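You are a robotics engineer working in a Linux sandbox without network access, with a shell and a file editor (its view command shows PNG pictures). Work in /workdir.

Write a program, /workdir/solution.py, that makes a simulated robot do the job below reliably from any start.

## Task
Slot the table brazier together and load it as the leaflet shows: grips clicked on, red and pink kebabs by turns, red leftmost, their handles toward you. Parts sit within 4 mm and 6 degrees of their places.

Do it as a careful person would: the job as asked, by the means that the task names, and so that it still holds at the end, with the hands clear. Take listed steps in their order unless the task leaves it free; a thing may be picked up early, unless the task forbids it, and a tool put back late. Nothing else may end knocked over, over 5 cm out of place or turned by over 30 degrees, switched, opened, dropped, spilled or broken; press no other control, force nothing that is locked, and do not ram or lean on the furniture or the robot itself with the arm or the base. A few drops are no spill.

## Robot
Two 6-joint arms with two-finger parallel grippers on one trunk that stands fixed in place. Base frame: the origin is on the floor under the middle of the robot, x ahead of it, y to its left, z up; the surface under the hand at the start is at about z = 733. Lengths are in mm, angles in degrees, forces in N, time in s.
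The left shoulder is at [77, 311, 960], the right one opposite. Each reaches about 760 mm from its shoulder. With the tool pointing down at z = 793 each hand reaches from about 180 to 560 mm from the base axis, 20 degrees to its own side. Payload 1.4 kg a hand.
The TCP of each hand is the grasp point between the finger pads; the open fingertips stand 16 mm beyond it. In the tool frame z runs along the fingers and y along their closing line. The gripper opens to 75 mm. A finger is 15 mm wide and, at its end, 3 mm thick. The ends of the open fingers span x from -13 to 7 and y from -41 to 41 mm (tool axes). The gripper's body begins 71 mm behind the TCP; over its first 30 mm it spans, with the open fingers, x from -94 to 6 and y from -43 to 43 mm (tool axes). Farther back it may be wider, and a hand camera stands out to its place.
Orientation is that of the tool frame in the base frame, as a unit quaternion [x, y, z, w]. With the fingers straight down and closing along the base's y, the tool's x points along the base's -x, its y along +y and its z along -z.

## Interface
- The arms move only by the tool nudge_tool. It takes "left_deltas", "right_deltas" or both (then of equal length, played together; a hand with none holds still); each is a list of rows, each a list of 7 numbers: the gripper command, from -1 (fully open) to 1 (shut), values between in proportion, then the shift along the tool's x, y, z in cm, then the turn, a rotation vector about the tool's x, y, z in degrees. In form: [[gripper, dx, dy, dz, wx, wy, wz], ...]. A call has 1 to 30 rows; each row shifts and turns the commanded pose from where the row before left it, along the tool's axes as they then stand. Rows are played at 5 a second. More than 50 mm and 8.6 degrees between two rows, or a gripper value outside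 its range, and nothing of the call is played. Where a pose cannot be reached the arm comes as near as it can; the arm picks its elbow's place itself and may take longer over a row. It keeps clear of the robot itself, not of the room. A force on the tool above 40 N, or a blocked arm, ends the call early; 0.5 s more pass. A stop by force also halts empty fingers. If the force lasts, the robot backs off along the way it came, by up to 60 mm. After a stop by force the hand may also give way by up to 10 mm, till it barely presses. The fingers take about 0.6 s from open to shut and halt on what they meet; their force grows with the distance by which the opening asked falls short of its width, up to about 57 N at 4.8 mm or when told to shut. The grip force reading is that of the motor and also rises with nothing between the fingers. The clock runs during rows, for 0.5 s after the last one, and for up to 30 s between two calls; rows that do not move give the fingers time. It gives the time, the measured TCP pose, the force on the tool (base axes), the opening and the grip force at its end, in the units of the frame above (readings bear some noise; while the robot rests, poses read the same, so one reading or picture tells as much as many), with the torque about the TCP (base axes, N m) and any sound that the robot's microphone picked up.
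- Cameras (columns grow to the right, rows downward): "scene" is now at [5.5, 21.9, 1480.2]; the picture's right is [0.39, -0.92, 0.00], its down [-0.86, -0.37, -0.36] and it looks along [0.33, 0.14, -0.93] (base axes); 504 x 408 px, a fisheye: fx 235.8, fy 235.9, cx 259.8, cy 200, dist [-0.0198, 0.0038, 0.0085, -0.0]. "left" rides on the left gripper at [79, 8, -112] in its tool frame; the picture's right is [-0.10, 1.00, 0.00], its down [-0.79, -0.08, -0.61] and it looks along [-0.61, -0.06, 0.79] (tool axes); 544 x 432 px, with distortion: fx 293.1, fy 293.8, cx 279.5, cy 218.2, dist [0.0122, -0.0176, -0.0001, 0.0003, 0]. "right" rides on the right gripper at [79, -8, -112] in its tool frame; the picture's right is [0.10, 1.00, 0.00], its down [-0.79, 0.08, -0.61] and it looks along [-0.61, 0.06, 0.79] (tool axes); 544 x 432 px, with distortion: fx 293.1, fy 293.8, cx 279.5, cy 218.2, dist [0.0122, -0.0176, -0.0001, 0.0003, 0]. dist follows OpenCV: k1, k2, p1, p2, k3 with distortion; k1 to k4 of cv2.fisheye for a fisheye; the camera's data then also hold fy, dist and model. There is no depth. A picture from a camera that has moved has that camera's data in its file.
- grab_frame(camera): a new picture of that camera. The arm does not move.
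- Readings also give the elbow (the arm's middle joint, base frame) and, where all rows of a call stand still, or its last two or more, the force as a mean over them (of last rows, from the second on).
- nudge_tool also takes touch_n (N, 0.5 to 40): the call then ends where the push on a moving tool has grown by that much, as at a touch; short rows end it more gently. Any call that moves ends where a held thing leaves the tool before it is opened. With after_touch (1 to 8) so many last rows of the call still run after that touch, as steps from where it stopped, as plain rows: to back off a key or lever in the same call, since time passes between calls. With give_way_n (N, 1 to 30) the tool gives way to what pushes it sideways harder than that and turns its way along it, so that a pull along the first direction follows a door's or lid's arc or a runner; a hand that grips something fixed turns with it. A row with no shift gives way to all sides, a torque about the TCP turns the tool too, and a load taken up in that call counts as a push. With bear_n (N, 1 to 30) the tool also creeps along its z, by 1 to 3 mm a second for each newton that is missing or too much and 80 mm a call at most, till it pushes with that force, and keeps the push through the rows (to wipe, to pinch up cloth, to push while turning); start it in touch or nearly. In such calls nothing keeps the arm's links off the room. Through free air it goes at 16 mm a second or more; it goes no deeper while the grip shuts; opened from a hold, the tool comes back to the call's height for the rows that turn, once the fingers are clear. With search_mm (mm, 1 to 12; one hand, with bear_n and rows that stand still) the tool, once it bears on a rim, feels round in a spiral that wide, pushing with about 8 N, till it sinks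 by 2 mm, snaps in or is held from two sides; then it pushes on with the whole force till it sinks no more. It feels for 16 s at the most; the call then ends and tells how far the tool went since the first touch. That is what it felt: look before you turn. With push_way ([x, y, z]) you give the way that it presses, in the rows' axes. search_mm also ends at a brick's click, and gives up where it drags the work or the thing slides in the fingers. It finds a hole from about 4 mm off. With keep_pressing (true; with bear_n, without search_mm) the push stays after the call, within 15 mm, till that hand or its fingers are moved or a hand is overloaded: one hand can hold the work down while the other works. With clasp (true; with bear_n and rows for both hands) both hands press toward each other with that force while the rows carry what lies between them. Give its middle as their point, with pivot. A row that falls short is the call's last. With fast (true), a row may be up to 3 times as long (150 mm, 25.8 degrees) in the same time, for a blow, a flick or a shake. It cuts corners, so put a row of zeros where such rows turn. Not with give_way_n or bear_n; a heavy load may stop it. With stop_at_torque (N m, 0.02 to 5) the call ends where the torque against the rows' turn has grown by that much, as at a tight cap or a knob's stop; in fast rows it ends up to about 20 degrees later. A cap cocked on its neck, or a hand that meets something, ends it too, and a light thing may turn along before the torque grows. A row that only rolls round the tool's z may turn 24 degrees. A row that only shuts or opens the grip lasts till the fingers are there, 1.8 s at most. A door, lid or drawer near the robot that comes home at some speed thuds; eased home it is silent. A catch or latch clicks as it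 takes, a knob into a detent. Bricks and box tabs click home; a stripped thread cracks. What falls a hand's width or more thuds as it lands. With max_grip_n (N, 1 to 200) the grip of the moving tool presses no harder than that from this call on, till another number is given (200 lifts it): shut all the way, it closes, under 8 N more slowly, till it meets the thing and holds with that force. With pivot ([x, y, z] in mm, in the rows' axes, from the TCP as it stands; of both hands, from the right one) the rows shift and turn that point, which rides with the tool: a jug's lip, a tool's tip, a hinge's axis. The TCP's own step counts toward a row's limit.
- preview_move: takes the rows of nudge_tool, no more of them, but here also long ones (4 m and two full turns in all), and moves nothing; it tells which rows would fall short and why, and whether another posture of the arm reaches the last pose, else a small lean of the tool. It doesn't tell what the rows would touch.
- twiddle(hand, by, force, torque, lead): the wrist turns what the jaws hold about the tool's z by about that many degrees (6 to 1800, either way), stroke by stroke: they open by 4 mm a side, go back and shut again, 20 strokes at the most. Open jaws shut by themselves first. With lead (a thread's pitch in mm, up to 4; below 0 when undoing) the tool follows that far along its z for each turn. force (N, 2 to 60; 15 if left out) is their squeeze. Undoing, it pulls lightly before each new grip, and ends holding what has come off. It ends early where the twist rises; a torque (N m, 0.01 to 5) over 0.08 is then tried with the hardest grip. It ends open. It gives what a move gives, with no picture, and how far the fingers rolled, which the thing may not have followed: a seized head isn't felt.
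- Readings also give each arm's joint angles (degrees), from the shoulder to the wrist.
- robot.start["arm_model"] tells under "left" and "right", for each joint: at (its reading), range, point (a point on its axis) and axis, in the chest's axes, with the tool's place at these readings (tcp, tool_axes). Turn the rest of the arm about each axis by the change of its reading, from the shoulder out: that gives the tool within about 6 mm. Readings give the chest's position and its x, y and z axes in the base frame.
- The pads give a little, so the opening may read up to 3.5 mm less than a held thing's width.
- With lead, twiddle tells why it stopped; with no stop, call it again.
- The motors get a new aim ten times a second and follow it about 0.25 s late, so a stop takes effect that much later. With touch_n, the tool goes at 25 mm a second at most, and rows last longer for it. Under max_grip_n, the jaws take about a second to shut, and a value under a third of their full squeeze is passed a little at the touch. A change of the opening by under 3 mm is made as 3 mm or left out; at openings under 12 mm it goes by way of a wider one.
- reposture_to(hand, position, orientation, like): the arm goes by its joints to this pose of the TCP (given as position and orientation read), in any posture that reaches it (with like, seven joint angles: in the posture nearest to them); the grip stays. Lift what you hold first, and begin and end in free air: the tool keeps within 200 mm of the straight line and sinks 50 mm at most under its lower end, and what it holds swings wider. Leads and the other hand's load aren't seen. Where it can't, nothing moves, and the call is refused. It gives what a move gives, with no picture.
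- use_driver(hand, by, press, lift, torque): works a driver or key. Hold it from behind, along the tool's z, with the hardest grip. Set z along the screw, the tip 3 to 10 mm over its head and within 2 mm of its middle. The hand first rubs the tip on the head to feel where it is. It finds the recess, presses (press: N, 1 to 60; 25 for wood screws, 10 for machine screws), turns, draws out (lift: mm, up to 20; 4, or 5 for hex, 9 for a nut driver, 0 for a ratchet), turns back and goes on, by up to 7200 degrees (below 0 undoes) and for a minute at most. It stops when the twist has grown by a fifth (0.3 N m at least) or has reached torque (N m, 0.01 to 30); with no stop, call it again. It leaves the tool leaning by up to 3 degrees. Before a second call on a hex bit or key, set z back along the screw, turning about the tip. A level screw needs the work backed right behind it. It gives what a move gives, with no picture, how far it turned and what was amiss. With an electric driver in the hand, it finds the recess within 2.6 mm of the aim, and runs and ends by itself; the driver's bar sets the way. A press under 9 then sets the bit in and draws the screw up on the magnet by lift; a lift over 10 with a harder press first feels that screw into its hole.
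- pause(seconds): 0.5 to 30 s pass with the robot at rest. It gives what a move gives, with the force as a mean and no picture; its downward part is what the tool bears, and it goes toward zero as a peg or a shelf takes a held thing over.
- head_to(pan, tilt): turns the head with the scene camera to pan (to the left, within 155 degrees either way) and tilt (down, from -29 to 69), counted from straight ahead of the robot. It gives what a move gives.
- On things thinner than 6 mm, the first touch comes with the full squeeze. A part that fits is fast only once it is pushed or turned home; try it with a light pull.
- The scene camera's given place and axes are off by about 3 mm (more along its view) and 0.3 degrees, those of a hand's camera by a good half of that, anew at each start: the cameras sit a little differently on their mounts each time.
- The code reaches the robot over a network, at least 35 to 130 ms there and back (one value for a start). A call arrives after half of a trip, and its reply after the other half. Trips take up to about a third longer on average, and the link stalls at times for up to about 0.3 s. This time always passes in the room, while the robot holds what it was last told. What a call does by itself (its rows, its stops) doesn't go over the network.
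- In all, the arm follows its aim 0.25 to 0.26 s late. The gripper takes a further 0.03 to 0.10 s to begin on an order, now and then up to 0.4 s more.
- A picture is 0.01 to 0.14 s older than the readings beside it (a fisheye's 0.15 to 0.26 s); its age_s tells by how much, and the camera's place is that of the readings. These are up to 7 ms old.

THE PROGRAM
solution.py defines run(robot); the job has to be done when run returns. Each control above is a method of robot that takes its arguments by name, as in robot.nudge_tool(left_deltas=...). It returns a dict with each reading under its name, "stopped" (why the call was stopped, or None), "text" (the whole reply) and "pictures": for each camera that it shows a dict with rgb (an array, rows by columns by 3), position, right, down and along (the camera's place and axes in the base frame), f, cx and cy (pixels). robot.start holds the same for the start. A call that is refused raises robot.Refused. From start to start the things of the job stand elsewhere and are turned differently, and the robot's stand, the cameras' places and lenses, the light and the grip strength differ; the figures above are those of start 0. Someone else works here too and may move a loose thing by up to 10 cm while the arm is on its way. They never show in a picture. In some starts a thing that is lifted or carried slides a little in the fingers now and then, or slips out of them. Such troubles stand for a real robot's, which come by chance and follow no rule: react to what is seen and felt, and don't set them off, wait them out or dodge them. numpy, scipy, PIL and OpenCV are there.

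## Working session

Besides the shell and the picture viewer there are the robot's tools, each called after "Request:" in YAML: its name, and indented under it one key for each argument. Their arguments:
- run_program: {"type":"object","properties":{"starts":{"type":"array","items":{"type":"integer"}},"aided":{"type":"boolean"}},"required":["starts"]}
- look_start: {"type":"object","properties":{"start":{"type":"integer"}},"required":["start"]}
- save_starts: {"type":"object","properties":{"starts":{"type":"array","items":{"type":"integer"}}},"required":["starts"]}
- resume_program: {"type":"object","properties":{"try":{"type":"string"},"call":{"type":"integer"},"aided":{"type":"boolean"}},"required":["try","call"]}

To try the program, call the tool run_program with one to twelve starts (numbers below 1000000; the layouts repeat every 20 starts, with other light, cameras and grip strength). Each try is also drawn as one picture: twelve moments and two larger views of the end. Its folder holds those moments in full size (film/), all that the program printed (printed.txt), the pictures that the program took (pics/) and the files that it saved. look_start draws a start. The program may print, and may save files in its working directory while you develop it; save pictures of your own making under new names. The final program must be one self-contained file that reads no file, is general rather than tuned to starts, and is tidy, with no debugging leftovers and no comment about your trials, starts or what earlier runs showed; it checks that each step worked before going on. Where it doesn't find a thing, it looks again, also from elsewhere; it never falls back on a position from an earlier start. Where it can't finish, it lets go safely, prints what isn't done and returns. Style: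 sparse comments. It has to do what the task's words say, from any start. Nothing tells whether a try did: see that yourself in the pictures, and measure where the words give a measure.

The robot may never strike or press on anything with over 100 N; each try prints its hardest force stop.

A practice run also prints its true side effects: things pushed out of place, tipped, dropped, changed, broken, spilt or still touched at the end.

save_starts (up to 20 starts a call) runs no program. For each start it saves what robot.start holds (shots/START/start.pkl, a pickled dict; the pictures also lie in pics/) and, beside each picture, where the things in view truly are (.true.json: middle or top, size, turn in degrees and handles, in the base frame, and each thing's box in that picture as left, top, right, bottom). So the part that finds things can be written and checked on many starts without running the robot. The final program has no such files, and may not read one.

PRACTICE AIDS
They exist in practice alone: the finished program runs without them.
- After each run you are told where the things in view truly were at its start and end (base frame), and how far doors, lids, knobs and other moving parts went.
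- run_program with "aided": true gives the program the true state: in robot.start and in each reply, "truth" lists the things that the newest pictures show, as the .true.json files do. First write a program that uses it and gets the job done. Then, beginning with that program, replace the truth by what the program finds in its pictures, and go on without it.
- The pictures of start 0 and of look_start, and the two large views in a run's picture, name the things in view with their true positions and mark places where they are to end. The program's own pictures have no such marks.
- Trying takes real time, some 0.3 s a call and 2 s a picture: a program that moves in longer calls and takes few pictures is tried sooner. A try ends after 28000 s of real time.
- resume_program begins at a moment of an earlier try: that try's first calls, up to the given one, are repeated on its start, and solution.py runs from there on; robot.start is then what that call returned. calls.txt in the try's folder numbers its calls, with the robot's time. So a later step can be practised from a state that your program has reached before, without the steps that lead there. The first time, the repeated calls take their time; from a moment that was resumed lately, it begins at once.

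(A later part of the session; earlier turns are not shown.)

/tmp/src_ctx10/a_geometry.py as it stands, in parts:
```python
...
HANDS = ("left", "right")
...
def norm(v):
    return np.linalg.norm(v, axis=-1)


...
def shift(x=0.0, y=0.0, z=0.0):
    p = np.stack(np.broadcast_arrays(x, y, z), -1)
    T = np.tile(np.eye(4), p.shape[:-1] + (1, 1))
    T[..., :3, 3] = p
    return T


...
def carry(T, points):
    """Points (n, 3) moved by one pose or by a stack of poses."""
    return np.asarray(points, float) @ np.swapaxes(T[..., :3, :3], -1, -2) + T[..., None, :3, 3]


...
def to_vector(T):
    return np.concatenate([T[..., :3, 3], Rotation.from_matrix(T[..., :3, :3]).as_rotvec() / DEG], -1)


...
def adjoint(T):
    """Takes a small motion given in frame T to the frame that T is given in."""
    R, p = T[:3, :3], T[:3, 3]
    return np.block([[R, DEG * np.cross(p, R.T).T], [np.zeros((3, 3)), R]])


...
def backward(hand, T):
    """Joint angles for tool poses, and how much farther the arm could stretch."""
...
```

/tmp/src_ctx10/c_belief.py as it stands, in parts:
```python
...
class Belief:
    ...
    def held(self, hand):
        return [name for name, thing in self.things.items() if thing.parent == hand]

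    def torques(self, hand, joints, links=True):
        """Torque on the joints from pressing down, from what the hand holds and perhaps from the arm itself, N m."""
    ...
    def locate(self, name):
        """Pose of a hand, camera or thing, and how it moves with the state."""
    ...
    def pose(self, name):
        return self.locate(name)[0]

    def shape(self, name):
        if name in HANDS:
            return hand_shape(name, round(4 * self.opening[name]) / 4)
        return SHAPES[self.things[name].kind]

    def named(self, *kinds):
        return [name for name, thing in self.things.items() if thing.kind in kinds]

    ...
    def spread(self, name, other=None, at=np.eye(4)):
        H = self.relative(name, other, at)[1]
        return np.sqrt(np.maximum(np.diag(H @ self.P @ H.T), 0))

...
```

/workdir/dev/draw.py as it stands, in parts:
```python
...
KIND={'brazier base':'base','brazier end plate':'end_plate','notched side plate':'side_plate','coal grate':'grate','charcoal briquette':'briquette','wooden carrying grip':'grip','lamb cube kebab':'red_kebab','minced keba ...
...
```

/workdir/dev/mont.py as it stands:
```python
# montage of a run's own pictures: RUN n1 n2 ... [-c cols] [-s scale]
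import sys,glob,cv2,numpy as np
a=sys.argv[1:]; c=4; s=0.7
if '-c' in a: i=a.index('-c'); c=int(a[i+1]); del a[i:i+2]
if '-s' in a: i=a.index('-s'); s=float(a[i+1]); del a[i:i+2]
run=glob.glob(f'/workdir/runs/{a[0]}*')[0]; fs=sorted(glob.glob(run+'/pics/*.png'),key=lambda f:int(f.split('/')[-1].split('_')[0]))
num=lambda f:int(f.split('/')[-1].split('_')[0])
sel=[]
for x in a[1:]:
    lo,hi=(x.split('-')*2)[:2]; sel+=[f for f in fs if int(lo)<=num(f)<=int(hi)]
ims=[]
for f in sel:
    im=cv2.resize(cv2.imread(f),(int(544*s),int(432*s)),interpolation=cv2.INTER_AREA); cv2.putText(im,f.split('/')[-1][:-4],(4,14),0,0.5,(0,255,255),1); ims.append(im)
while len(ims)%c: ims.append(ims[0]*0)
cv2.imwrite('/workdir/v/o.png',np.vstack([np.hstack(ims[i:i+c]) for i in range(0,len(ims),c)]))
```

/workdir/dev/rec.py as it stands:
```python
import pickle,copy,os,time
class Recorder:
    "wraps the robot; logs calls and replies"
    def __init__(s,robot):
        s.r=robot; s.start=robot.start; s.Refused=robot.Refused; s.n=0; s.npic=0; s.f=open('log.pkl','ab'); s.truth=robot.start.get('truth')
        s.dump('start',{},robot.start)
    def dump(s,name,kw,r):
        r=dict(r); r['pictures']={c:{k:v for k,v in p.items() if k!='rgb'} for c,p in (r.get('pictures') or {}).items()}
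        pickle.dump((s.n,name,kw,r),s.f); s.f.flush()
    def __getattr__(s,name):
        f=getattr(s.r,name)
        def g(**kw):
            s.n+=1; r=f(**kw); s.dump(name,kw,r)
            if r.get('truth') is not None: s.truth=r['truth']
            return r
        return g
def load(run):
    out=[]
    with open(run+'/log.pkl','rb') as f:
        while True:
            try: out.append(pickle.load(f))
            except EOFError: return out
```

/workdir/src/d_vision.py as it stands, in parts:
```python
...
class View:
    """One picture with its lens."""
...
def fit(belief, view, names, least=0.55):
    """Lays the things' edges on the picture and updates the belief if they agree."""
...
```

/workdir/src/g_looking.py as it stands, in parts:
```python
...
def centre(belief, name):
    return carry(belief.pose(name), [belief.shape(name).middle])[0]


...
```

```bash
cd /workdir/dev; cat > t59.py <<'EOF'
# blind error of held heavy things against the base, over all logged runs
from hook import *
from rec import load
import glob,re
rows=[]
for run in sorted(glob.glob('/workdir/runs/0[2-5]*')):
    if not os.path.exists(run+'/obs') : continue
    try: L=list(load(run))
    except Exception as e: continue
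    last=None
    for n,name,kw,r in L:
        if r.get('truth') and name=='grab_frame' and os.path.exists(f'{run}/obs/{n}.pk'):
            try: c,p,b0,B,txt=pickle.load(open(f'{run}/obs/{n}.pk','rb')); A=pickle.loads(b0)
            except Exception: continue
            if c not in HANDS or 'base' not in A.things or not A.held(c) or 'B*' not in txt: continue
            m=A.held(c)[0]; k=A.things[m].kind
            if (run,m)==last: continue
            def e(m):
                ts=[np.array(t['centre'],float) for t in r['truth'] if KIND.get(t['name'])==A.things[m].kind]
                if not ts: return None
                d=carry(A.pose(m),[A.shape(m).middle])[0]; return d-min(ts,key=lambda t:norm(t-d))
            a,b=e(m),e('base')
            if a is None or b is None: continue
            last=(run,m); rows.append((norm((a-b)[:2]),run[-12:],n,c[0],m,(a-b).round(),A.joints[c].round(),A.spread(m,'base')[:3].round(1)))
pickle.dump(rows,open('/workdir/v/t59.pk','wb'))
print(len(rows),np.percentile([r[0] for r in rows],[50,75,90,95]))
for r in sorted(rows,key=lambda r:-r[0])[:30]: print(*r[1:])
EOF
python3 t59.py; sed -n 95,160p ../src/a_geometry.py
```

```text
314 [1.2 1.9 2.9 4.4]
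/046_start45 156 l side_plate2 [-15. -10.   1.] [-25.  56. -51.  65. -27.  47.] [1.3 0.9 1.2]
052_start105 190 l side_plate2 [-14.  -8.  -1.] [ -19.   58.  -50.   75.  -23. -114.] [1.5 0.9 1.3]
/035_start36 443 r pink_kebab2 [10.  1. -6.] [ 49.  54. -45.  55. -17.  36.] [1.7 1.  2.3]
/046_start50 545 l pink_kebab3 [ 9.  0. -3.] [-48.  26.  10.  22.  32. -40.] [1.2 1.2 2.3]
052_start105 341 l briquette2 [-7. -6. -3.] [-29.  51. -40.  78.  -7.  58.] [0.8 0.7 0.9]
/044_start76 197 l side_plate2 [ 4. -5. 20.] [-17.  45. -32.  50. -36.  52.] [3.4 0.9 3.3]
/046_start45 289 l briquette2 [-4. -5. -2.] [-31.  48. -34.  73.  -6.  47.] [0.7 0.7 0.8]
/044_start57 168 l side_plate2 [-5.  4.  3.] [ -11.   60.  -54.   80.  -25. -108.] [1.5 0.8 1.3]
/035_start36 226 l grate [ 6.  2. -3.] [-31.  53. -46.  66.  11. -41.] [0.8 0.8 0.9]
/035_start36 202 l side_plate2 [ 6.  2. -2.] [-18.  50. -39.  50. -38.  51.] [1.2 0.8 1.2]
/044_start35 482 r pink_kebab1 [ 5.  0. -3.] [ 41.  51. -37.  52. -14.  32.] [1.5 1.  2. ]
052_start102 146 l side_plate2 [ 1.  5. -3.] [ -19.   54.  -48.   81.  -12. -111.] [2.  0.9 1.5]
/046_start66 239 l side_plate2 [ 0.  5. -3.] [ -13.   61.  -56.   79.  -25. -104.] [1.6 0.8 1.5]
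/035_start36 505 r pink_kebab1 [ 5. -0. -2.] [ 36.  19.  22.   0. -17.  19.] [0.7 0.9 1.3]
/046_start68 170 l side_plate2 [1. 4. 2.] [ -19.   58.  -51.   70.  -27. -113.] [2.  0.8 1.3]
/046_start73 81 l end_plate2 [-4. -0. -3.] [-11.  38. -18.  59.  -1. -15.] [2.  1.  1.1]
/044_start35 561 r pink_kebab3 [ 4. -2. -2.] [ 37.  24.  17.   6. -20.  23.] [0.9 1.  1.4]
/046_start73 177 l side_plate2 [ 1.  4. -1.] [ -15.   57.  -48.   72.  -29. -110.] [1.5 0.9 1.4]
/046_start50 474 r pink_kebab1 [ 4.  0. -8.] [ 47.  56. -50.  66. -15.  43.] [1.5 0.9 2.9]
/035_start36 99 r end_plate2 [-0. -4. -3.] [ 55.  58. -45.  32. -31.  34.] [1.4 1.4 2. ]
/042_start23 525 r pink_kebab1 [ 3. -1. -3.] [ 38.  22.  20.   4. -18.  20.] [1.  1.  1.4]
/044_start35 193 l side_plate2 [ 0.  3. -2.] [ -14.   58.  -50.   71.  -24. -111.] [1.6 0.9 1.4]
/047_start80 72 l end_plate1 [ 0.  3. -4.] [ -6.  32. -11.  61. -33.  77.] [1.5 1.1 0.9]
/046_start73 570 r pink_kebab3 [ 3.  0. -2.] [ 45.  22.  18.  13. -30.  38.] [1.  1.2 2.1]
/046_start79 206 l side_plate2 [ 1.  3. -2.] [ -16.   56.  -46.   69.  -25. -108.] [1.5 0.8 1.3]
/044_start76 515 r pink_kebab2 [ 3. -1. -1.] [ 38.  20.  22.  -0. -18.  20.] [0.9 1.  1.4]
/042_start23 69 l end_plate2 [-3.  1. -1.] [-20.  18.  13.  31.  16. -25.] [1.5 1.1 1.2]
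/046_start62 94 r end_plate1 [ 3. -2. -3.] [ 26.  40. -22.  64.  -3.  25.] [1.3 0.9 1.5]
/046_start68 118 r end_plate1 [ 0. -3. -2.] [ 26.  30.  -4.  37. -11.  20.] [1.1 0.9 1. ]
/044_start76 279 l briquette2 [ 3. -0. -1.] [-33.  53. -41.  52. -21.  41.] [0.7 0.7 0.8]


def wrap(degrees, period=360):
    return (degrees + period / 2) % period - period / 2


def grid(*values):
    return [g.ravel() for g in np.meshgrid(*values, indexing="ij")]


# ---------------------------------------------------------------- arm

LIMITS = np.array([[-148, -88, -80, -88, -88, -118], [148, 118, 85, 88, 88, 118]], float)
UPPER_ARM, FOREARM, WRIST, HAND = 264.0, (245.0, 60.0), 74.0, (44.0, 166.3)
LINKS = [("z", None), ("y", shift(20)), ("y", shift(z=UPPER_ARM)), ("y", shift(FOREARM[0], 0, FOREARM[1])),
         ("z", shift(WRIST)), ("x", shift())]
FLANGE = turn("y", 90) @ shift(HAND[0], 0, HAND[1])
DOWN = turn("y", 180)


def shoulder(hand):
    return np.array([60.0, 300.0 * SIDE[hand], 960.0])


def chain(hand, joints):
    """Frames of the six joints, then of the tool."""
    T, frames = shift(*shoulder(hand)), []
    for k, (axis, link) in enumerate(LINKS):
        T = (T if link is None else T @ link) @ turn(axis, joints[..., k])
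        frames.append(T)
    return frames + [T @ FLANGE]


def forward(hand, joints):
    return chain(hand, joints)[-1]


def backward(hand, T):
    """Joint angles for tool poses, and how much farther the arm could stretch."""
    F = T @ inv(FLANGE)
    w = F[..., :3, 3] - shoulder(hand)
    pan = np.arctan2(w[..., 1], w[..., 0]) / DEG
    M = turn("z", -pan) @ F
    pitch = np.arctan2(-M[..., 2, 0], M[..., 0, 0])
    r = np.hypot(w[..., 0], w[..., 1]) - 20 - WRIST * np.cos(pitch)
    z = w[..., 2] + WRIST * np.sin(pitch)
    fore = np.hypot(*FOREARM)
    cosine = (r * r + z * z - UPPER_ARM ** 2 - fore ** 2) / (2 * UPPER_ARM * fore)
    bend = np.arccos(np.clip(cosine, -1, 1))
    lift = np.arctan2(r, z) - np.arctan2(fore * np.sin(bend), UPPER_ARM + fore * np.cos(bend))
    elbow = bend - np.arctan2(*FOREARM)
    joints = np.stack([pan * DEG, lift, elbow, pitch - lift - elbow, np.arcsin(np.clip(M[..., 1, 0], -1, 1)),
                       np.arctan2(-M[..., 1, 2], M[..., 1, 1])], -1) / DEG
    return joints, UPPER_ARM + fore - np.hypot(r, z)


ARM_RADII = np.array([55, 55, 55, 50, 48, 45, 42, 40, 38, 36])


def arm_spheres(hand, tools):
    """Centres of the balls that cover an arm."""
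    frames = chain(hand, backward(hand, tools)[0])
    o = [f[..., :3, 3] for f in frames]
    motor = o[4] + 75 * frames[4][..., :3, 2]
    return np.stack([(2 * o[1] + o[2]) / 3, (o[1] + 2 * o[2]) / 3, o[2], (3 * o[2] + o[3]) / 4, (o[2] + o[3]) / 2,
                     (o[2] + 3 * o[3]) / 4, o[3], (o[3] + o[4]) / 2, o[4], motor], -2)
```

```bash
cd /workdir/dev; cat > t60.py <<'EOF'
# free camera fits -> true tool poses, per run and hand
from hook import *
from j_job import *
from rec import load
import glob
def measure(run):
    out=[]; L={n:r for n,name,kw,r in load(run)}
    for n in sorted(int(os.path.basename(f)[:-3]) for f in glob.glob(run+'/obs/*.pk')):
        c,p,b0,B,txt=pickle.load(open(f'{run}/obs/{n}.pk','rb'))
        if c not in HANDS or n<25: continue
        A=pickle.loads(b0); v=View(c,p); tr=L[n].get('truth')
        if not tr or 'base' not in A.things: continue
        names=[m for m in A.named(*LANDMARKS) if A.things[m].parent not in HANDS]
        # offsets of the belief against the truth; things that are off are left out
        off={}
        for m in names:
            ts=[np.array(t['centre'],float) for t in tr if KIND.get(t['name'])==A.things[m].kind]
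            if ts: d=centre(A,m); off[m]=d-min(ts,key=lambda t:norm(t-d))
        ref=np.median([off[m] for m in off if A.things[m].kind in('briquette','grate','grip','side_plate','end_plate','base')] or [[0,0,0]],0)
        names=[m for m in names if m not in off or A.things[m].kind.endswith('kebab') or norm((off[m]-ref)[:2])<3.5]
        b=A.blocks[c,'play']; P=np.zeros_like(A.P); 
        for m in names: k=A.blocks[m,]; P[k,k]=np.diag([.4,.4,.3,.2,.2,.2])**2
        A.P=P; T0=A.pose(c); best=None
        for s in (0.15,0.5,0.9):
            X=copy.deepcopy(A); X.P[b,b]=np.eye(6)*s**2; f=fit(X,v,names)
            if f.ok:
                X.P=P.copy(); X.P[b,b]=np.eye(6)*0.4**2; f=fit(X,v,names)
                if f.ok and (best is None or f.quality>best[0].quality+0.01): best=f,X
        if best and best[0].seen>35 and best[0].quality>0.7:
            f,X=best; T,G=X.locate(c); H=adjoint(inv(T))@G
            out.append(dict(n=n,hand=c,joints=A.joints[c],T=T,prior=T0,cov=H@X.P@H.T,torque=A.torques(c,A.joints[c]),ref=ref,q=f.quality,seen=f.seen,held=A.held(c),x={k[1]:A.x[s] for k,s in A.blocks.items() if k[0]==c},mount=A.pose(v.key),cam=X.pose(v.key)))
    return out
if __name__=='__main__':
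  for r in sys.argv[1:]:
    run=glob.glob(f'/workdir/runs/{r}*')[0]; o=measure(run); pickle.dump(o,open(f'/workdir/v/m_{os.path.basename(run)}.pk','wb'))
    if len(sys.argv)<3:
      for d in o: print(d['n'],d['hand'][0],d['joints'].round(),(d['T']-d['prior'])[:3,3].round(1),to_vector(d['T']@inv(d['prior']))[3:].round(1),round(d['seen']),round(d['q'],2),d['ref'].round(),d['held'])
EOF
time python3 t60.py 046_start45 | grep ' l '
```

```text
25 l [-60.  -2.  29.  31.   5.  31.] [-3.5 -0.5 -0.9] [-0.2  0.5 -0.5] 141 0.89 [ 0. -1.  0.] []
27 l [-29.  -6.  24.  64.   5.  -9.] [-0.2 -0.  -0.9] [-0.   0.1 -0.2] 235 0.91 [ 0. -1.  0.] []
29 l [-15.  -7.  35.  38.  33. -51.] [ 1.1 -1.2  0. ] [-0.  -0.1 -0.3] 170 0.9 [ 0. -1.  0.] []
36 l [-12.  41. -46.  79.  18. -93.] [ 3.1  7.4 -3.1] [-0.   0.2  0.8] 133 0.86 [ 0. -1.  0.] []
38 l [  2.  31. -21.  59.  -6. 105.] [ 0.2 -2.5 -3. ] [ 0.   0.4 -0.3] 103 0.94 [-0. -1.  0.] []
40 l [ 20.  16.   5.  42. -26.  81.] [-0.1 -0.2  0.5] [ 0.2  0.  -0. ] 184 0.88 [ 0. -1.  0.] []
61 l [  3.  47. -31.  59.   1.   4.] [ 0.7  0.5 -1.7] [0.1 0.  0.2] 94 0.88 [ 1. -1.  0.] []
67 l [  2.  48. -34.  61.   1.   4.] [ 0.4  0.6 -0.9] [ 0.  -0.   0.1] 37 0.96 [ 0. -1.  0.] ['end_plate1']
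69 l [-23.  31. -11.  62. -15.  54.] [-1.5  1.3 -0.3] [0.2 0.2 0. ] 52 0.88 [ 0. -1.  0.] ['end_plate1']
73 l [-23.  33.  -7.  57. -15.  54.] [-0.3 -0.8  0.9] [-0.1 -0.1 -0. ] 48 0.9 [ 0. -1.  0.] ['end_plate1']
86 l [ -7.  64. -29.  24.   7. 104.] [ 1.3  3.1 -1. ] [-0.3 -0.3  0.6] 39 0.79 [ 0. -1.  0.] []
94 l [-29.  21.  14.  32. -40. -47.] [-3.5 -2.3  2. ] [-0.8  0.4 -0.7] 39 0.86 [ 0. -1.  0.] ['end_plate2']
113 l [-31.  21.  28.  -4. -13. -77.] [-1.6 -0.7 -0.3] [ 0.1 -0.  -0.3] 46 0.93 [ 0. -1.  0.] []
120 l [-31.  21.  28.  -4. -13. -77.] [-0.3 -0.3  0.7] [-0. -0. -0.] 86 0.89 [ 0. -1.  0.] []
124 l [  2.  33.   2.  58.  19. -87.] [ 0.  -1.  -0.7] [-0.2  0.  -0.2] 228 0.89 [ 0. -1.  0.] []
129 l [  2.  33.   3.  58.  20. -86.] [-0.6  0.2 -0.9] [-0.   0.2 -0. ] 188 0.88 [ 0. -0.  0.] ['side_plate1']
131 l [-40.  42. -29.  67.  -9.  36.] [-0.8  0.9  0.5] [0.1 0.1 0.1] 105 0.92 [ 0. -0.  0.] ['side_plate1']
135 l [-40.  42. -27.  64.  -9.  36.] [0.2 0.4 0.7] [-0.  -0.1 -0.1] 100 0.93 [ 0. -1.  0.] ['side_plate1']
149 l [ -6.  48. -20.  71.  37. -96.] [ 0.3 -1.1  0.6] [-0.2 -0.1 -0.1] 169 0.86 [ 0. -1.  0.] []
154 l [ -5.  47. -19.  69.  37. -94.] [0.2 0.9 0.7] [ 0.2 -0.1 -0. ] 117 0.88 [ 0. -1.  0.] ['side_plate2']
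156 l [-25.  56. -51.  65. -27.  47.] [10.1 13.6 -2.2] [-0.2  0.2  2.1] 133 0.78 [ 0. -1.  0.] ['side_plate2']
159 l [-25.  56. -49.  62. -27.  47.] [ 8.4 12.2 -2.5] [-0.2  0.3  2. ] 122 0.77 [ 0. -1.  0.] ['side_plate2']
171 l [-25.  57. -49.  62. -27.  47.] [ 7.5 10.1 -1.8] [-0.3  0.2  1.7] 122 0.73 [ 0. -1.  0.] ['side_plate2']
178 l [-25.  56. -48.  62. -27.  47.] [ 7.8  8.6 -2.2] [-0.4  0.2  1.4] 119 0.79 [ 0. -1.  0.] ['side_plate2']
196 l [-21.  45. -23.  40. -37.  45.] [-1.1 -1.1  0.9] [-0.2  0.2 -0.1] 62 0.88 [ 0. -1. -0.] ['side_plate2']
228 l [ 48.  -2.  14.  77. -21.  81.] [-1.   0.4 -0.2] [-0.   0.1  0.1] 181 0.84 [ 0. -1. -0.] []
231 l [ 44.  26.  31.  15. -21.  44.] [ 0.4 -0.2  0.1] [-0.1 -0.1 -0.1] 234 0.92 [ 0. -1. -0.] []
242 l [-39.  46. -29.  57.  25. -47.] [-0.6  0.1  0.8] [ 0.3 -0.1  0. ] 57 0.94 [ 0. -1. -0.] ['grate']
256 l [-20.  17.  41.  28.  -3.  24.] [ 0.2 -0.6  0.2] [ 0.1 -0.  -0.1] 78 0.96 [ 0. -1. -0.] []
261 l [-20.  17.  41.  27.  -3.  24.] [-0.3  0.4  0.4] [ 0.1  0.1 -0.1] 50 0.94 [ 0. -1. -0.] ['briquette2']
271 l [-11. -10.  29.  56.  -4.  22.] [-0.3  0.1 -0.4] [-0.   0.3  0.1] 232 0.88 [ 0. -1. -0.] []
273 l [-18.   7.   2.  79. -12.  -7.] [-0.2  0.4  0.2] [0.1 0.1 0. ] 266 0.86 [ 0. -1. -0.] []
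275 l [-10.   6.  10.  65. -10.  58.] [-0.3 -1.3 -0.6] [-0.1  0.1 -0.2] 117 0.92 [ 0. -1. -0.] []
281 l [-25.  17.  41.  35.  10. -73.] [-0.2 -1.6 -0.7] [-0.3  0.1 -0. ] 101 0.97 [-0. -1. -0.] []
287 l [-25.  16.  41.  34.  10. -72.] [ 0.2  0.1 -0.3] [-0.   0.1  0.1] 74 0.99 [ 0. -1. -0.] ['briquette2']
289 l [-31.  48. -34.  73.  -6.  47.] [ 3.9  4.1 -0.2] [-0.  -0.3  0.8] 212 0.92 [ 0. -1. -0.] ['briquette2']
293 l [-31.  50. -22.  58.  -6.  47.] [-0.2 -1.4  1.2] [-0.1 -0.1 -0.2] 212 0.91 [-0. -1. -0.] ['briquette2']
441 l [-36.  16.   0.  36. -25.  39.] [ 0.1  0.5 -0.7] [0.1 0.3 0.2] 119 0.85 [ 0. -1.  0.] []
478 l [-36.  17.   0.  36. -25.  39.] [-0.  -0.2 -0.2] [ 0.1 -0.   0. ] 116 0.85 [ 0. -1.  1.] []
515 l [-36.  17.   0.  36. -25.  39.] [-0.4 -0.7  0. ] [ 0.  0. -0.] 117 0.84 [ 0. -1.  1.] []
551 l [-18.  17.  22.   7. -35. -69.] [-0.  -0.5 -0.4] [-0.1  0.3 -0.1] 269 0.88 [ 0. -1.  1.] []
578 l [-18.  17.  22.   7. -35. -69.] [-0.3 -0.4  0.2] [ 0.   0.1 -0. ] 269 0.87 [ 0. -1.  1.] []
616 l [-18.  17.  21.   7. -35. -69.] [-0.2 -0.3  0.3] [-0.  0. -0.] 271 0.85 [ 0. -1.  1.] []
664 l [-14.  47. -21.  46. -51. -35.] [-0.5 -1.3  0.1] [ 0.  -0.2 -0.2] 305 0.88 [ 0. -1.  0.] []
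702 l [-14.  47. -21.  46. -51. -35.] [-0.2 -0.7 -0.3] [ 0.1 -0.1 -0.1] 304 0.88 [ 0. -1.  0.] []
736 l [-14.  47. -21.  46. -51. -35.] [-0.2 -0.6 -0.2] [ 0.1 -0.  -0.1] 305 0.87 [ 0. -1.  0.] []
780 l [-50.   4.  26.   9.   2.  45.] [-0.6  0.4 -1.6] [0.3 0.2 0. ] 131 0.88 [ 0. -1.  0.] []
818 l [-50.   4.  26.   9.   2.  45.] [0.2 0.3 0.4] [0.  0.1 0.2] 131 0.89 [-0. -1.  0.] []
855 l [-50.   4.  26.   9.   2.  45.] [ 0.  -0.   0.3] [0.  0.1 0.1] 131 0.89 [-0. -1.  0.] []
902 l [-18.  39.  -3.  12. -46. -50.] [-1.  -1.2 -0. ] [ 0.  -0.1 -0.2] 174 0.87 [-0. -1.  0.] []
941 l [-18.  39.  -3.  11. -46. -50.] [-0.1 -0.1 -0.3] [ 0.1 -0.1  0. ] 175 0.89 [-0. -1.  0.] []
972 l [-18.  39.  -3.  11. -46. -50.] [-0.1  0.1  0.1] [0.1 0.  0. ] 176 0.89 [-0. -1.  0.] []
1010 l [-39.  10.  15.  32. -12.  82.] [ 0.6  0.4 -0.3] [0.2 0.  0.2] 221 0.87 [-0. -1.  0.] []
1048 l [-39.  10.  15.  32. -12.  82.] [-0.7 -1.1  0.7] [0.4 0.1 0. ] 214 0.87 [-0. -1.  1.] []
1079 l [-39.  10.  15.  31. -12.  82.] [-0.4 -0.2  0.1] [0.2 0.  0.1] 215 0.87 [-0. -1.  1.] []
1124 l [-40.   4.  36.   4. -14. 101.] [ 0.8  0.6 -0.8] [0.1 0.1 0.3] 257 0.87 [-0. -1.  0.] []
1158 l [-40.   4.  36.   4. -13. 101.] [-0.2 -0.8 -0.3] [-0.   0.1 -0. ] 256 0.87 [-0. -1.  0.] []
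1187 l [-40.   4.  36.   4. -13. 101.] [-0.2 -0.7 -0. ] [ 0.  -0.  -0.1] 255 0.88 [-0. -2.  0.] []
1233 l [-34.  14.  11.  14. -17.  38.] [-0.3  0.3 -1. ] [0.1 0.2 0.1] 113 0.83 [-0. -2.  0.] []
1268 l [-34.  14.  11.  14. -17.  38.] [0.3 0.4 0.2] [0.1 0.  0.1] 115 0.88 [-0. -2.  0.] []
1305 l [-34.  14.  11.  14. -17.  38.] [-0.3 -0.5  0.3] [0.1 0.  0. ] 113 0.82 [-0. -2.  0.] []
real	3m21.383s
user	6m37.420s
sys	0m1.969s
```

```bash
cd /workdir/dev; cat > t61.py <<'EOF'
from hook import *
from rec import load
import glob
run=glob.glob(f'/workdir/runs/{sys.argv[1]}*')[0]; lo,hi=int(sys.argv[2]),int(sys.argv[3]); h=sys.argv[4]
for n,name,kw,r in load(run):
    if lo<=n<=hi and h+'_position' in r and h+'_deltas' in kw:
        T=shift(*r[h+'_position']); T[:3,:3]=Rotation.from_quat(r[h+'_orientation']).as_matrix()
        print(n,np.array(r[h+'_joint angles']),backward(h,T)[0],r[h+'_elbow'],r[h+'_wrist_force'],r[h+'_torque'],r.get('chest position'),r['stopped'])
EOF
python3 t61.py 046_start45 145 200 left; python3 mont.py 046_start45 1-24 -c 4 -s 0.8 | tail -1
```

```text
147 [ 40.1  40.9   0.   69.6  58.1  80.7 -36.8] [-40.   40.8 -20.3  58.   -9.4  36.7] [206.9, 176.0, 1160.0] [0.6, -1.1, -1.5] [-0.05, 0.04, 0.03] [-0.2, -0.0, 960.1] None
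148 [  6.   48.2   0.   69.8  70.9 127.4  95.7] [ -6.   48.2 -20.2  70.9  37.4 -95.7] [275.8, 276.8, 1136.0] [-6.0, 1.8, 0.1] [-0.05, 0.02, -0.04] [-0.2, -0.0, 960.1] None
150 [  6.1  50.8   0.   72.9  65.2 127.4  96.3] [ -6.1  50.8 -17.2  65.3  37.4 -96.3] [283.2, 275.9, 1127.0] [-0.4, 0.3, 1.5] [-0.04, 0.03, -0.03] [-0.2, -0.0, 960.1] None
151 [  4.9  50.9   0.   75.1  61.6 127.5  94.4] [ -4.9  51.  -15.   61.6  37.5 -94.5] [284.1, 281.0, 1125.9] [-1.1, 0.5, 0.8] [-0.06, 0.01, 0.04] [-0.2, -0.0, 960.1] None
152 [  4.9  50.9   0.   75.1  61.5 127.4  94. ] [ -4.9  51.1 -15.1  61.7  37.4 -94. ] [284.1, 281.0, 1125.9] [-4.4, 1.2, 1.4] [0.08, 0.06, 0.1] [-0.2, -0.0, 960.1] None
153 [  4.8  47.    0.   71.5  68.9 127.5  93.7] [ -4.8  47.  -18.5  69.   37.4 -93.7] [272.2, 282.0, 1139.9] [-0.4, -0.9, -7.5] [0.0, -0.01, 0.02] [-0.1, -0.0, 960.1] None
155 [ 24.9  56.2   0.   38.9  64.7  62.7 -46.7] [-24.8  56.  -50.9  64.6 -27.3  46.7] [277.0, 199.1, 1107.1] [-9.0, 3.5, -6.4] [0.04, 0.02, 0.06] [-0.1, -0.0, 960.1] None
158 [ 24.8  56.3   0.   41.3  62.3  62.8 -46.8] [-24.8  56.3 -48.6  62.3 -27.2  46.8] [278.2, 198.9, 1106.0] [2.3, 0.0, -5.6] [0.02, 0.09, 0.03] [-0.1, -0.0, 960.1] None
161 [ 25.   56.3   0.   42.4  61.   62.9 -46.8] [-25.   56.4 -47.8  61.1 -27.1  46.9] [277.0, 198.9, 1107.1] [12.6, -4.6, -3.1] [0.01, 0.07, 0.02] [-0.1, -0.0, 960.1] None
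162 [ 25.   56.3   0.   42.4  61.   62.9 -46.8] [-25.   56.3 -47.6  61.  -27.1  46.9] [277.0, 199.0, 1106.1] [7.5, -2.2, -3.4] [0.02, 0.09, 0.01] [-0.1, -0.0, 960.1] None
163 [ 25.1  55.8   0.   43.6  60.2  62.9 -46.8] [-25.1  56.  -46.7  60.4 -27.1  46.9] [276.3, 199.1, 1108.0] [11.2, -4.1, -3.2] [0.0, 0.09, 0.02] [-0.1, -0.0, 960.1] None
164 [ 25.   55.6   0.   44.1  59.9  62.9 -46.8] [-25.   55.6 -45.9  59.9 -27.1  46.8] [276.0, 200.0, 1109.0] [10.5, -3.7, -3.0] [0.0, 0.1, -0.02] [-0.1, -0.0, 960.1] None
165 [ 25.1  55.3   0.   45.5  57.8  62.7 -46.4] [-25.1  55.3 -44.4  57.7 -27.3  46.4] [274.8, 200.0, 1109.9] [5.7, -1.4, 5.9] [0.29, 0.05, -0.06] [-0.3, -0.0, 960.1] None
166 [ 25.1  55.    0.   44.8  59.5  62.8 -46.4] [-25.1  55.  -45.1  59.5 -27.2  46.4] [274.1, 200.0, 1111.1] [-0.3, 0.4, -7.0] [-0.08, -0.02, 0.0] [-0.1, -0.0, 960.1] None
167 [ 25.1  55.6   0.   44.   60.1  62.8 -46.9] [-25.1  55.7 -46.2  60.2 -27.2  46.8] [275.1, 198.9, 1108.8] [5.0, -2.8, -1.4] [-0.09, 0.07, 0.06] [-0.1, -0.0, 960.1] None
168 [ 25.1  55.8   0.   46.4  57.2  62.8 -47. ] [-25.1  55.9 -43.8  57.4 -27.2  47. ] [276.1, 199.0, 1108.1] [2.7, -1.5, -5.4] [-0.05, 0.0, -0.05] [-0.1, -0.0, 960.1] None
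169 [ 25.   56.    0.   51.5  51.5  62.3 -47. ] [-25.   55.9 -38.5  51.5 -27.7  47. ] [276.1, 199.0, 1108.1] [1.1, -0.7, 9.8] [0.43, 0.07, 0.02] [-0.4, -0.0, 960.1] None
170 [ 25.   56.6   0.   41.   62.1  62.7 -47.1] [-25.   56.7 -49.2  62.3 -27.3  47.1] [277.9, 197.9, 1105.1] [-10.3, 3.2, -6.1] [-0.08, 0.0, -0.01] [-0.1, -0.0, 960.1] None
173 [ 25.   56.    0.   42.8  60.7  63.  -46.8] [-25.1  56.  -47.2  60.7 -26.9  46.8] [277.0, 199.0, 1107.0] [9.0, -3.7, -2.1] [-0.04, 0.03, -0.04] [-0.1, -0.0, 960.1] None
174 [ 25.   56.6   0.   41.9  61.4  62.9 -46.9] [-25.   56.8 -48.6  61.8 -27.2  47.1] [277.9, 198.0, 1106.0] [1.7, -1.1, -1.5] [-0.04, 0.04, 0.03] [-0.2, -0.0, 960.1] None
175 [ 25.   55.9   0.   46.7  57.   62.6 -47. ] [-25.   55.9 -43.4  57.  -27.3  47. ] [276.0, 199.0, 1108.2] [9.7, -5.2, -3.8] [-0.01, 0.09, 0.05] [-0.1, -0.0, 960.1] None
176 [ 25.1  55.3   0.   52.9  50.3  62.4 -46.5] [-25.   55.4 -37.3  50.5 -27.6  46.5] [274.9, 200.1, 1110.1] [-5.5, 2.6, 7.5] [0.21, -0.04, -0.12] [-0.4, -0.0, 960.1] None
177 [ 25.   55.9   0.   42.5  61.4  63.  -46.7] [-25.   56.  -47.7  61.6 -26.9  46.8] [276.0, 199.0, 1108.0] [0.1, -0.3, -2.5] [-0.03, 0.06, 0.02] [-0.1, -0.0, 960.1] None
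180 [ 25.1  55.3   0.   44.4  59.4  62.6 -46.7] [-25.1  55.4 -45.8  59.5 -27.3  46.7] [275.2, 199.1, 1110.0] [1.0, -0.9, -4.2] [-0.04, 0.05, 0.0] [-0.1, -0.0, 960.1] None
181 [ 25.   55.7   0.   43.8  60.   62.8 -47.1] [-25.   55.8 -46.4  60.2 -27.2  47.1] [276.0, 198.9, 1109.3] [-9.8, 3.4, -4.9] [-0.08, 0.01, 0.01] [-0.1, -0.0, 960.1] None
182 [ 25.   56.1   0.   45.6  57.7  62.8 -47.1] [-25.   56.  -44.2  57.5 -27.1  47. ] [277.1, 198.9, 1107.0] [3.6, -2.5, -2.6] [0.0, 0.07, 0.04] [-0.1, -0.0, 960.1] None
183 [ 25.   56.2   0.   51.2  51.1  62.3 -47. ] [-25.   56.  -38.5  50.8 -27.6  46.9] [277.1, 198.9, 1107.0] [-7.7, 5.5, 8.2] [0.12, -0.04, -0.09] [-0.4, 0.1, 960.1] None
184 [ 25.   57.3   0.   36.8  66.   62.9 -46.8] [-25.   57.  -52.8  65.8 -27.   46.8] [279.0, 198.0, 1102.9] [-6.9, 1.4, -5.7] [-0.02, -0.03, -0.01] [-0.1, -0.0, 960.1] None
185 [-56.4 -23.2   0.  115.   77.5  90.2  -1. ] [ 56.4 -23.3  25.   77.4   0.2   0.9] [12.9, 230.1, 1202.8] [4.1, 5.9, 0.8] [-0.43, 0.26, -0.13] [-0.2, 0.1, 960.1] None
186 [-56.3 -19.3   0.  100.5  87.6  90.7  -1.1] [ 56.2 -19.3  10.5  87.6   0.8   1. ] [23.2, 244.0, 1209.0] [-2.8, -0.6, -7.3] [0.03, 0.02, -0.02] [-0.2, 0.1, 960.1] None
187 [-56.2 -25.5   0.  117.9  82.8  90.7  -2.4] [ 56.2 -25.6  27.9  82.8   0.7   2.4] [8.0, 222.0, 1197.9] [-2.0, 3.3, 0.0] [-0.36, 0.14, -0.4] [-0.2, -0.0, 960.1] None
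191 [ 25.4  56.8   0.   37.3  66.9  62.2 -44.3] [-25.4  56.8 -52.6  66.8 -27.7  44.3] [277.8, 197.1, 1105.1] [-8.6, 3.9, -6.7] [0.01, 0.01, 0.01] [-0.1, -0.0, 960.1] None
193 [ 21.5  44.6   0.   64.3  44.1  53.  -45. ] [-21.4  44.6 -25.8  44.1 -37.   45. ] [251.0, 225.1, 1148.1] [7.0, -2.7, -4.3] [0.08, 0.1, 0.05] [-0.1, -0.0, 960.1] None
195 [ 21.3  44.9   0.   67.1  40.5  53.  -45.4] [-21.3  44.9 -22.8  40.3 -37.1  45.3] [252.0, 224.9, 1147.0] [0.0, 0.3, -1.8] [0.03, 0.1, 0.02] [-0.1, -0.0, 960.1] None
198 [ 21.8  44.7   0.   69.6  35.4  52.2 -44. ] [-21.8  44.6 -20.3  35.3 -37.8  44. ] [250.9, 224.1, 1147.9] [5.1, 0.4, -3.5] [0.07, 0.03, 0.04] [-0.1, -0.0, 960.1] None
199 [ 21.7  44.7   0.   69.8  35.1  52.2 -44.1] [-21.7  44.8 -20.3  35.2 -37.7  44.1] [250.9, 224.1, 1147.9] [-7.9, 3.3, -4.2] [-0.01, 0.03, 0.05] [-0.1, -0.0, 960.1] None
200 [ 21.8  45.5   0.   71.6  32.4  52.2 -44. ] [-21.8  45.5 -18.4  32.4 -37.7  44. ] [252.9, 223.1, 1145.0] [-2.4, 1.6, -3.3] [0.01, 0.03, 0.02] [-0.1, -0.0, 960.1] None
```

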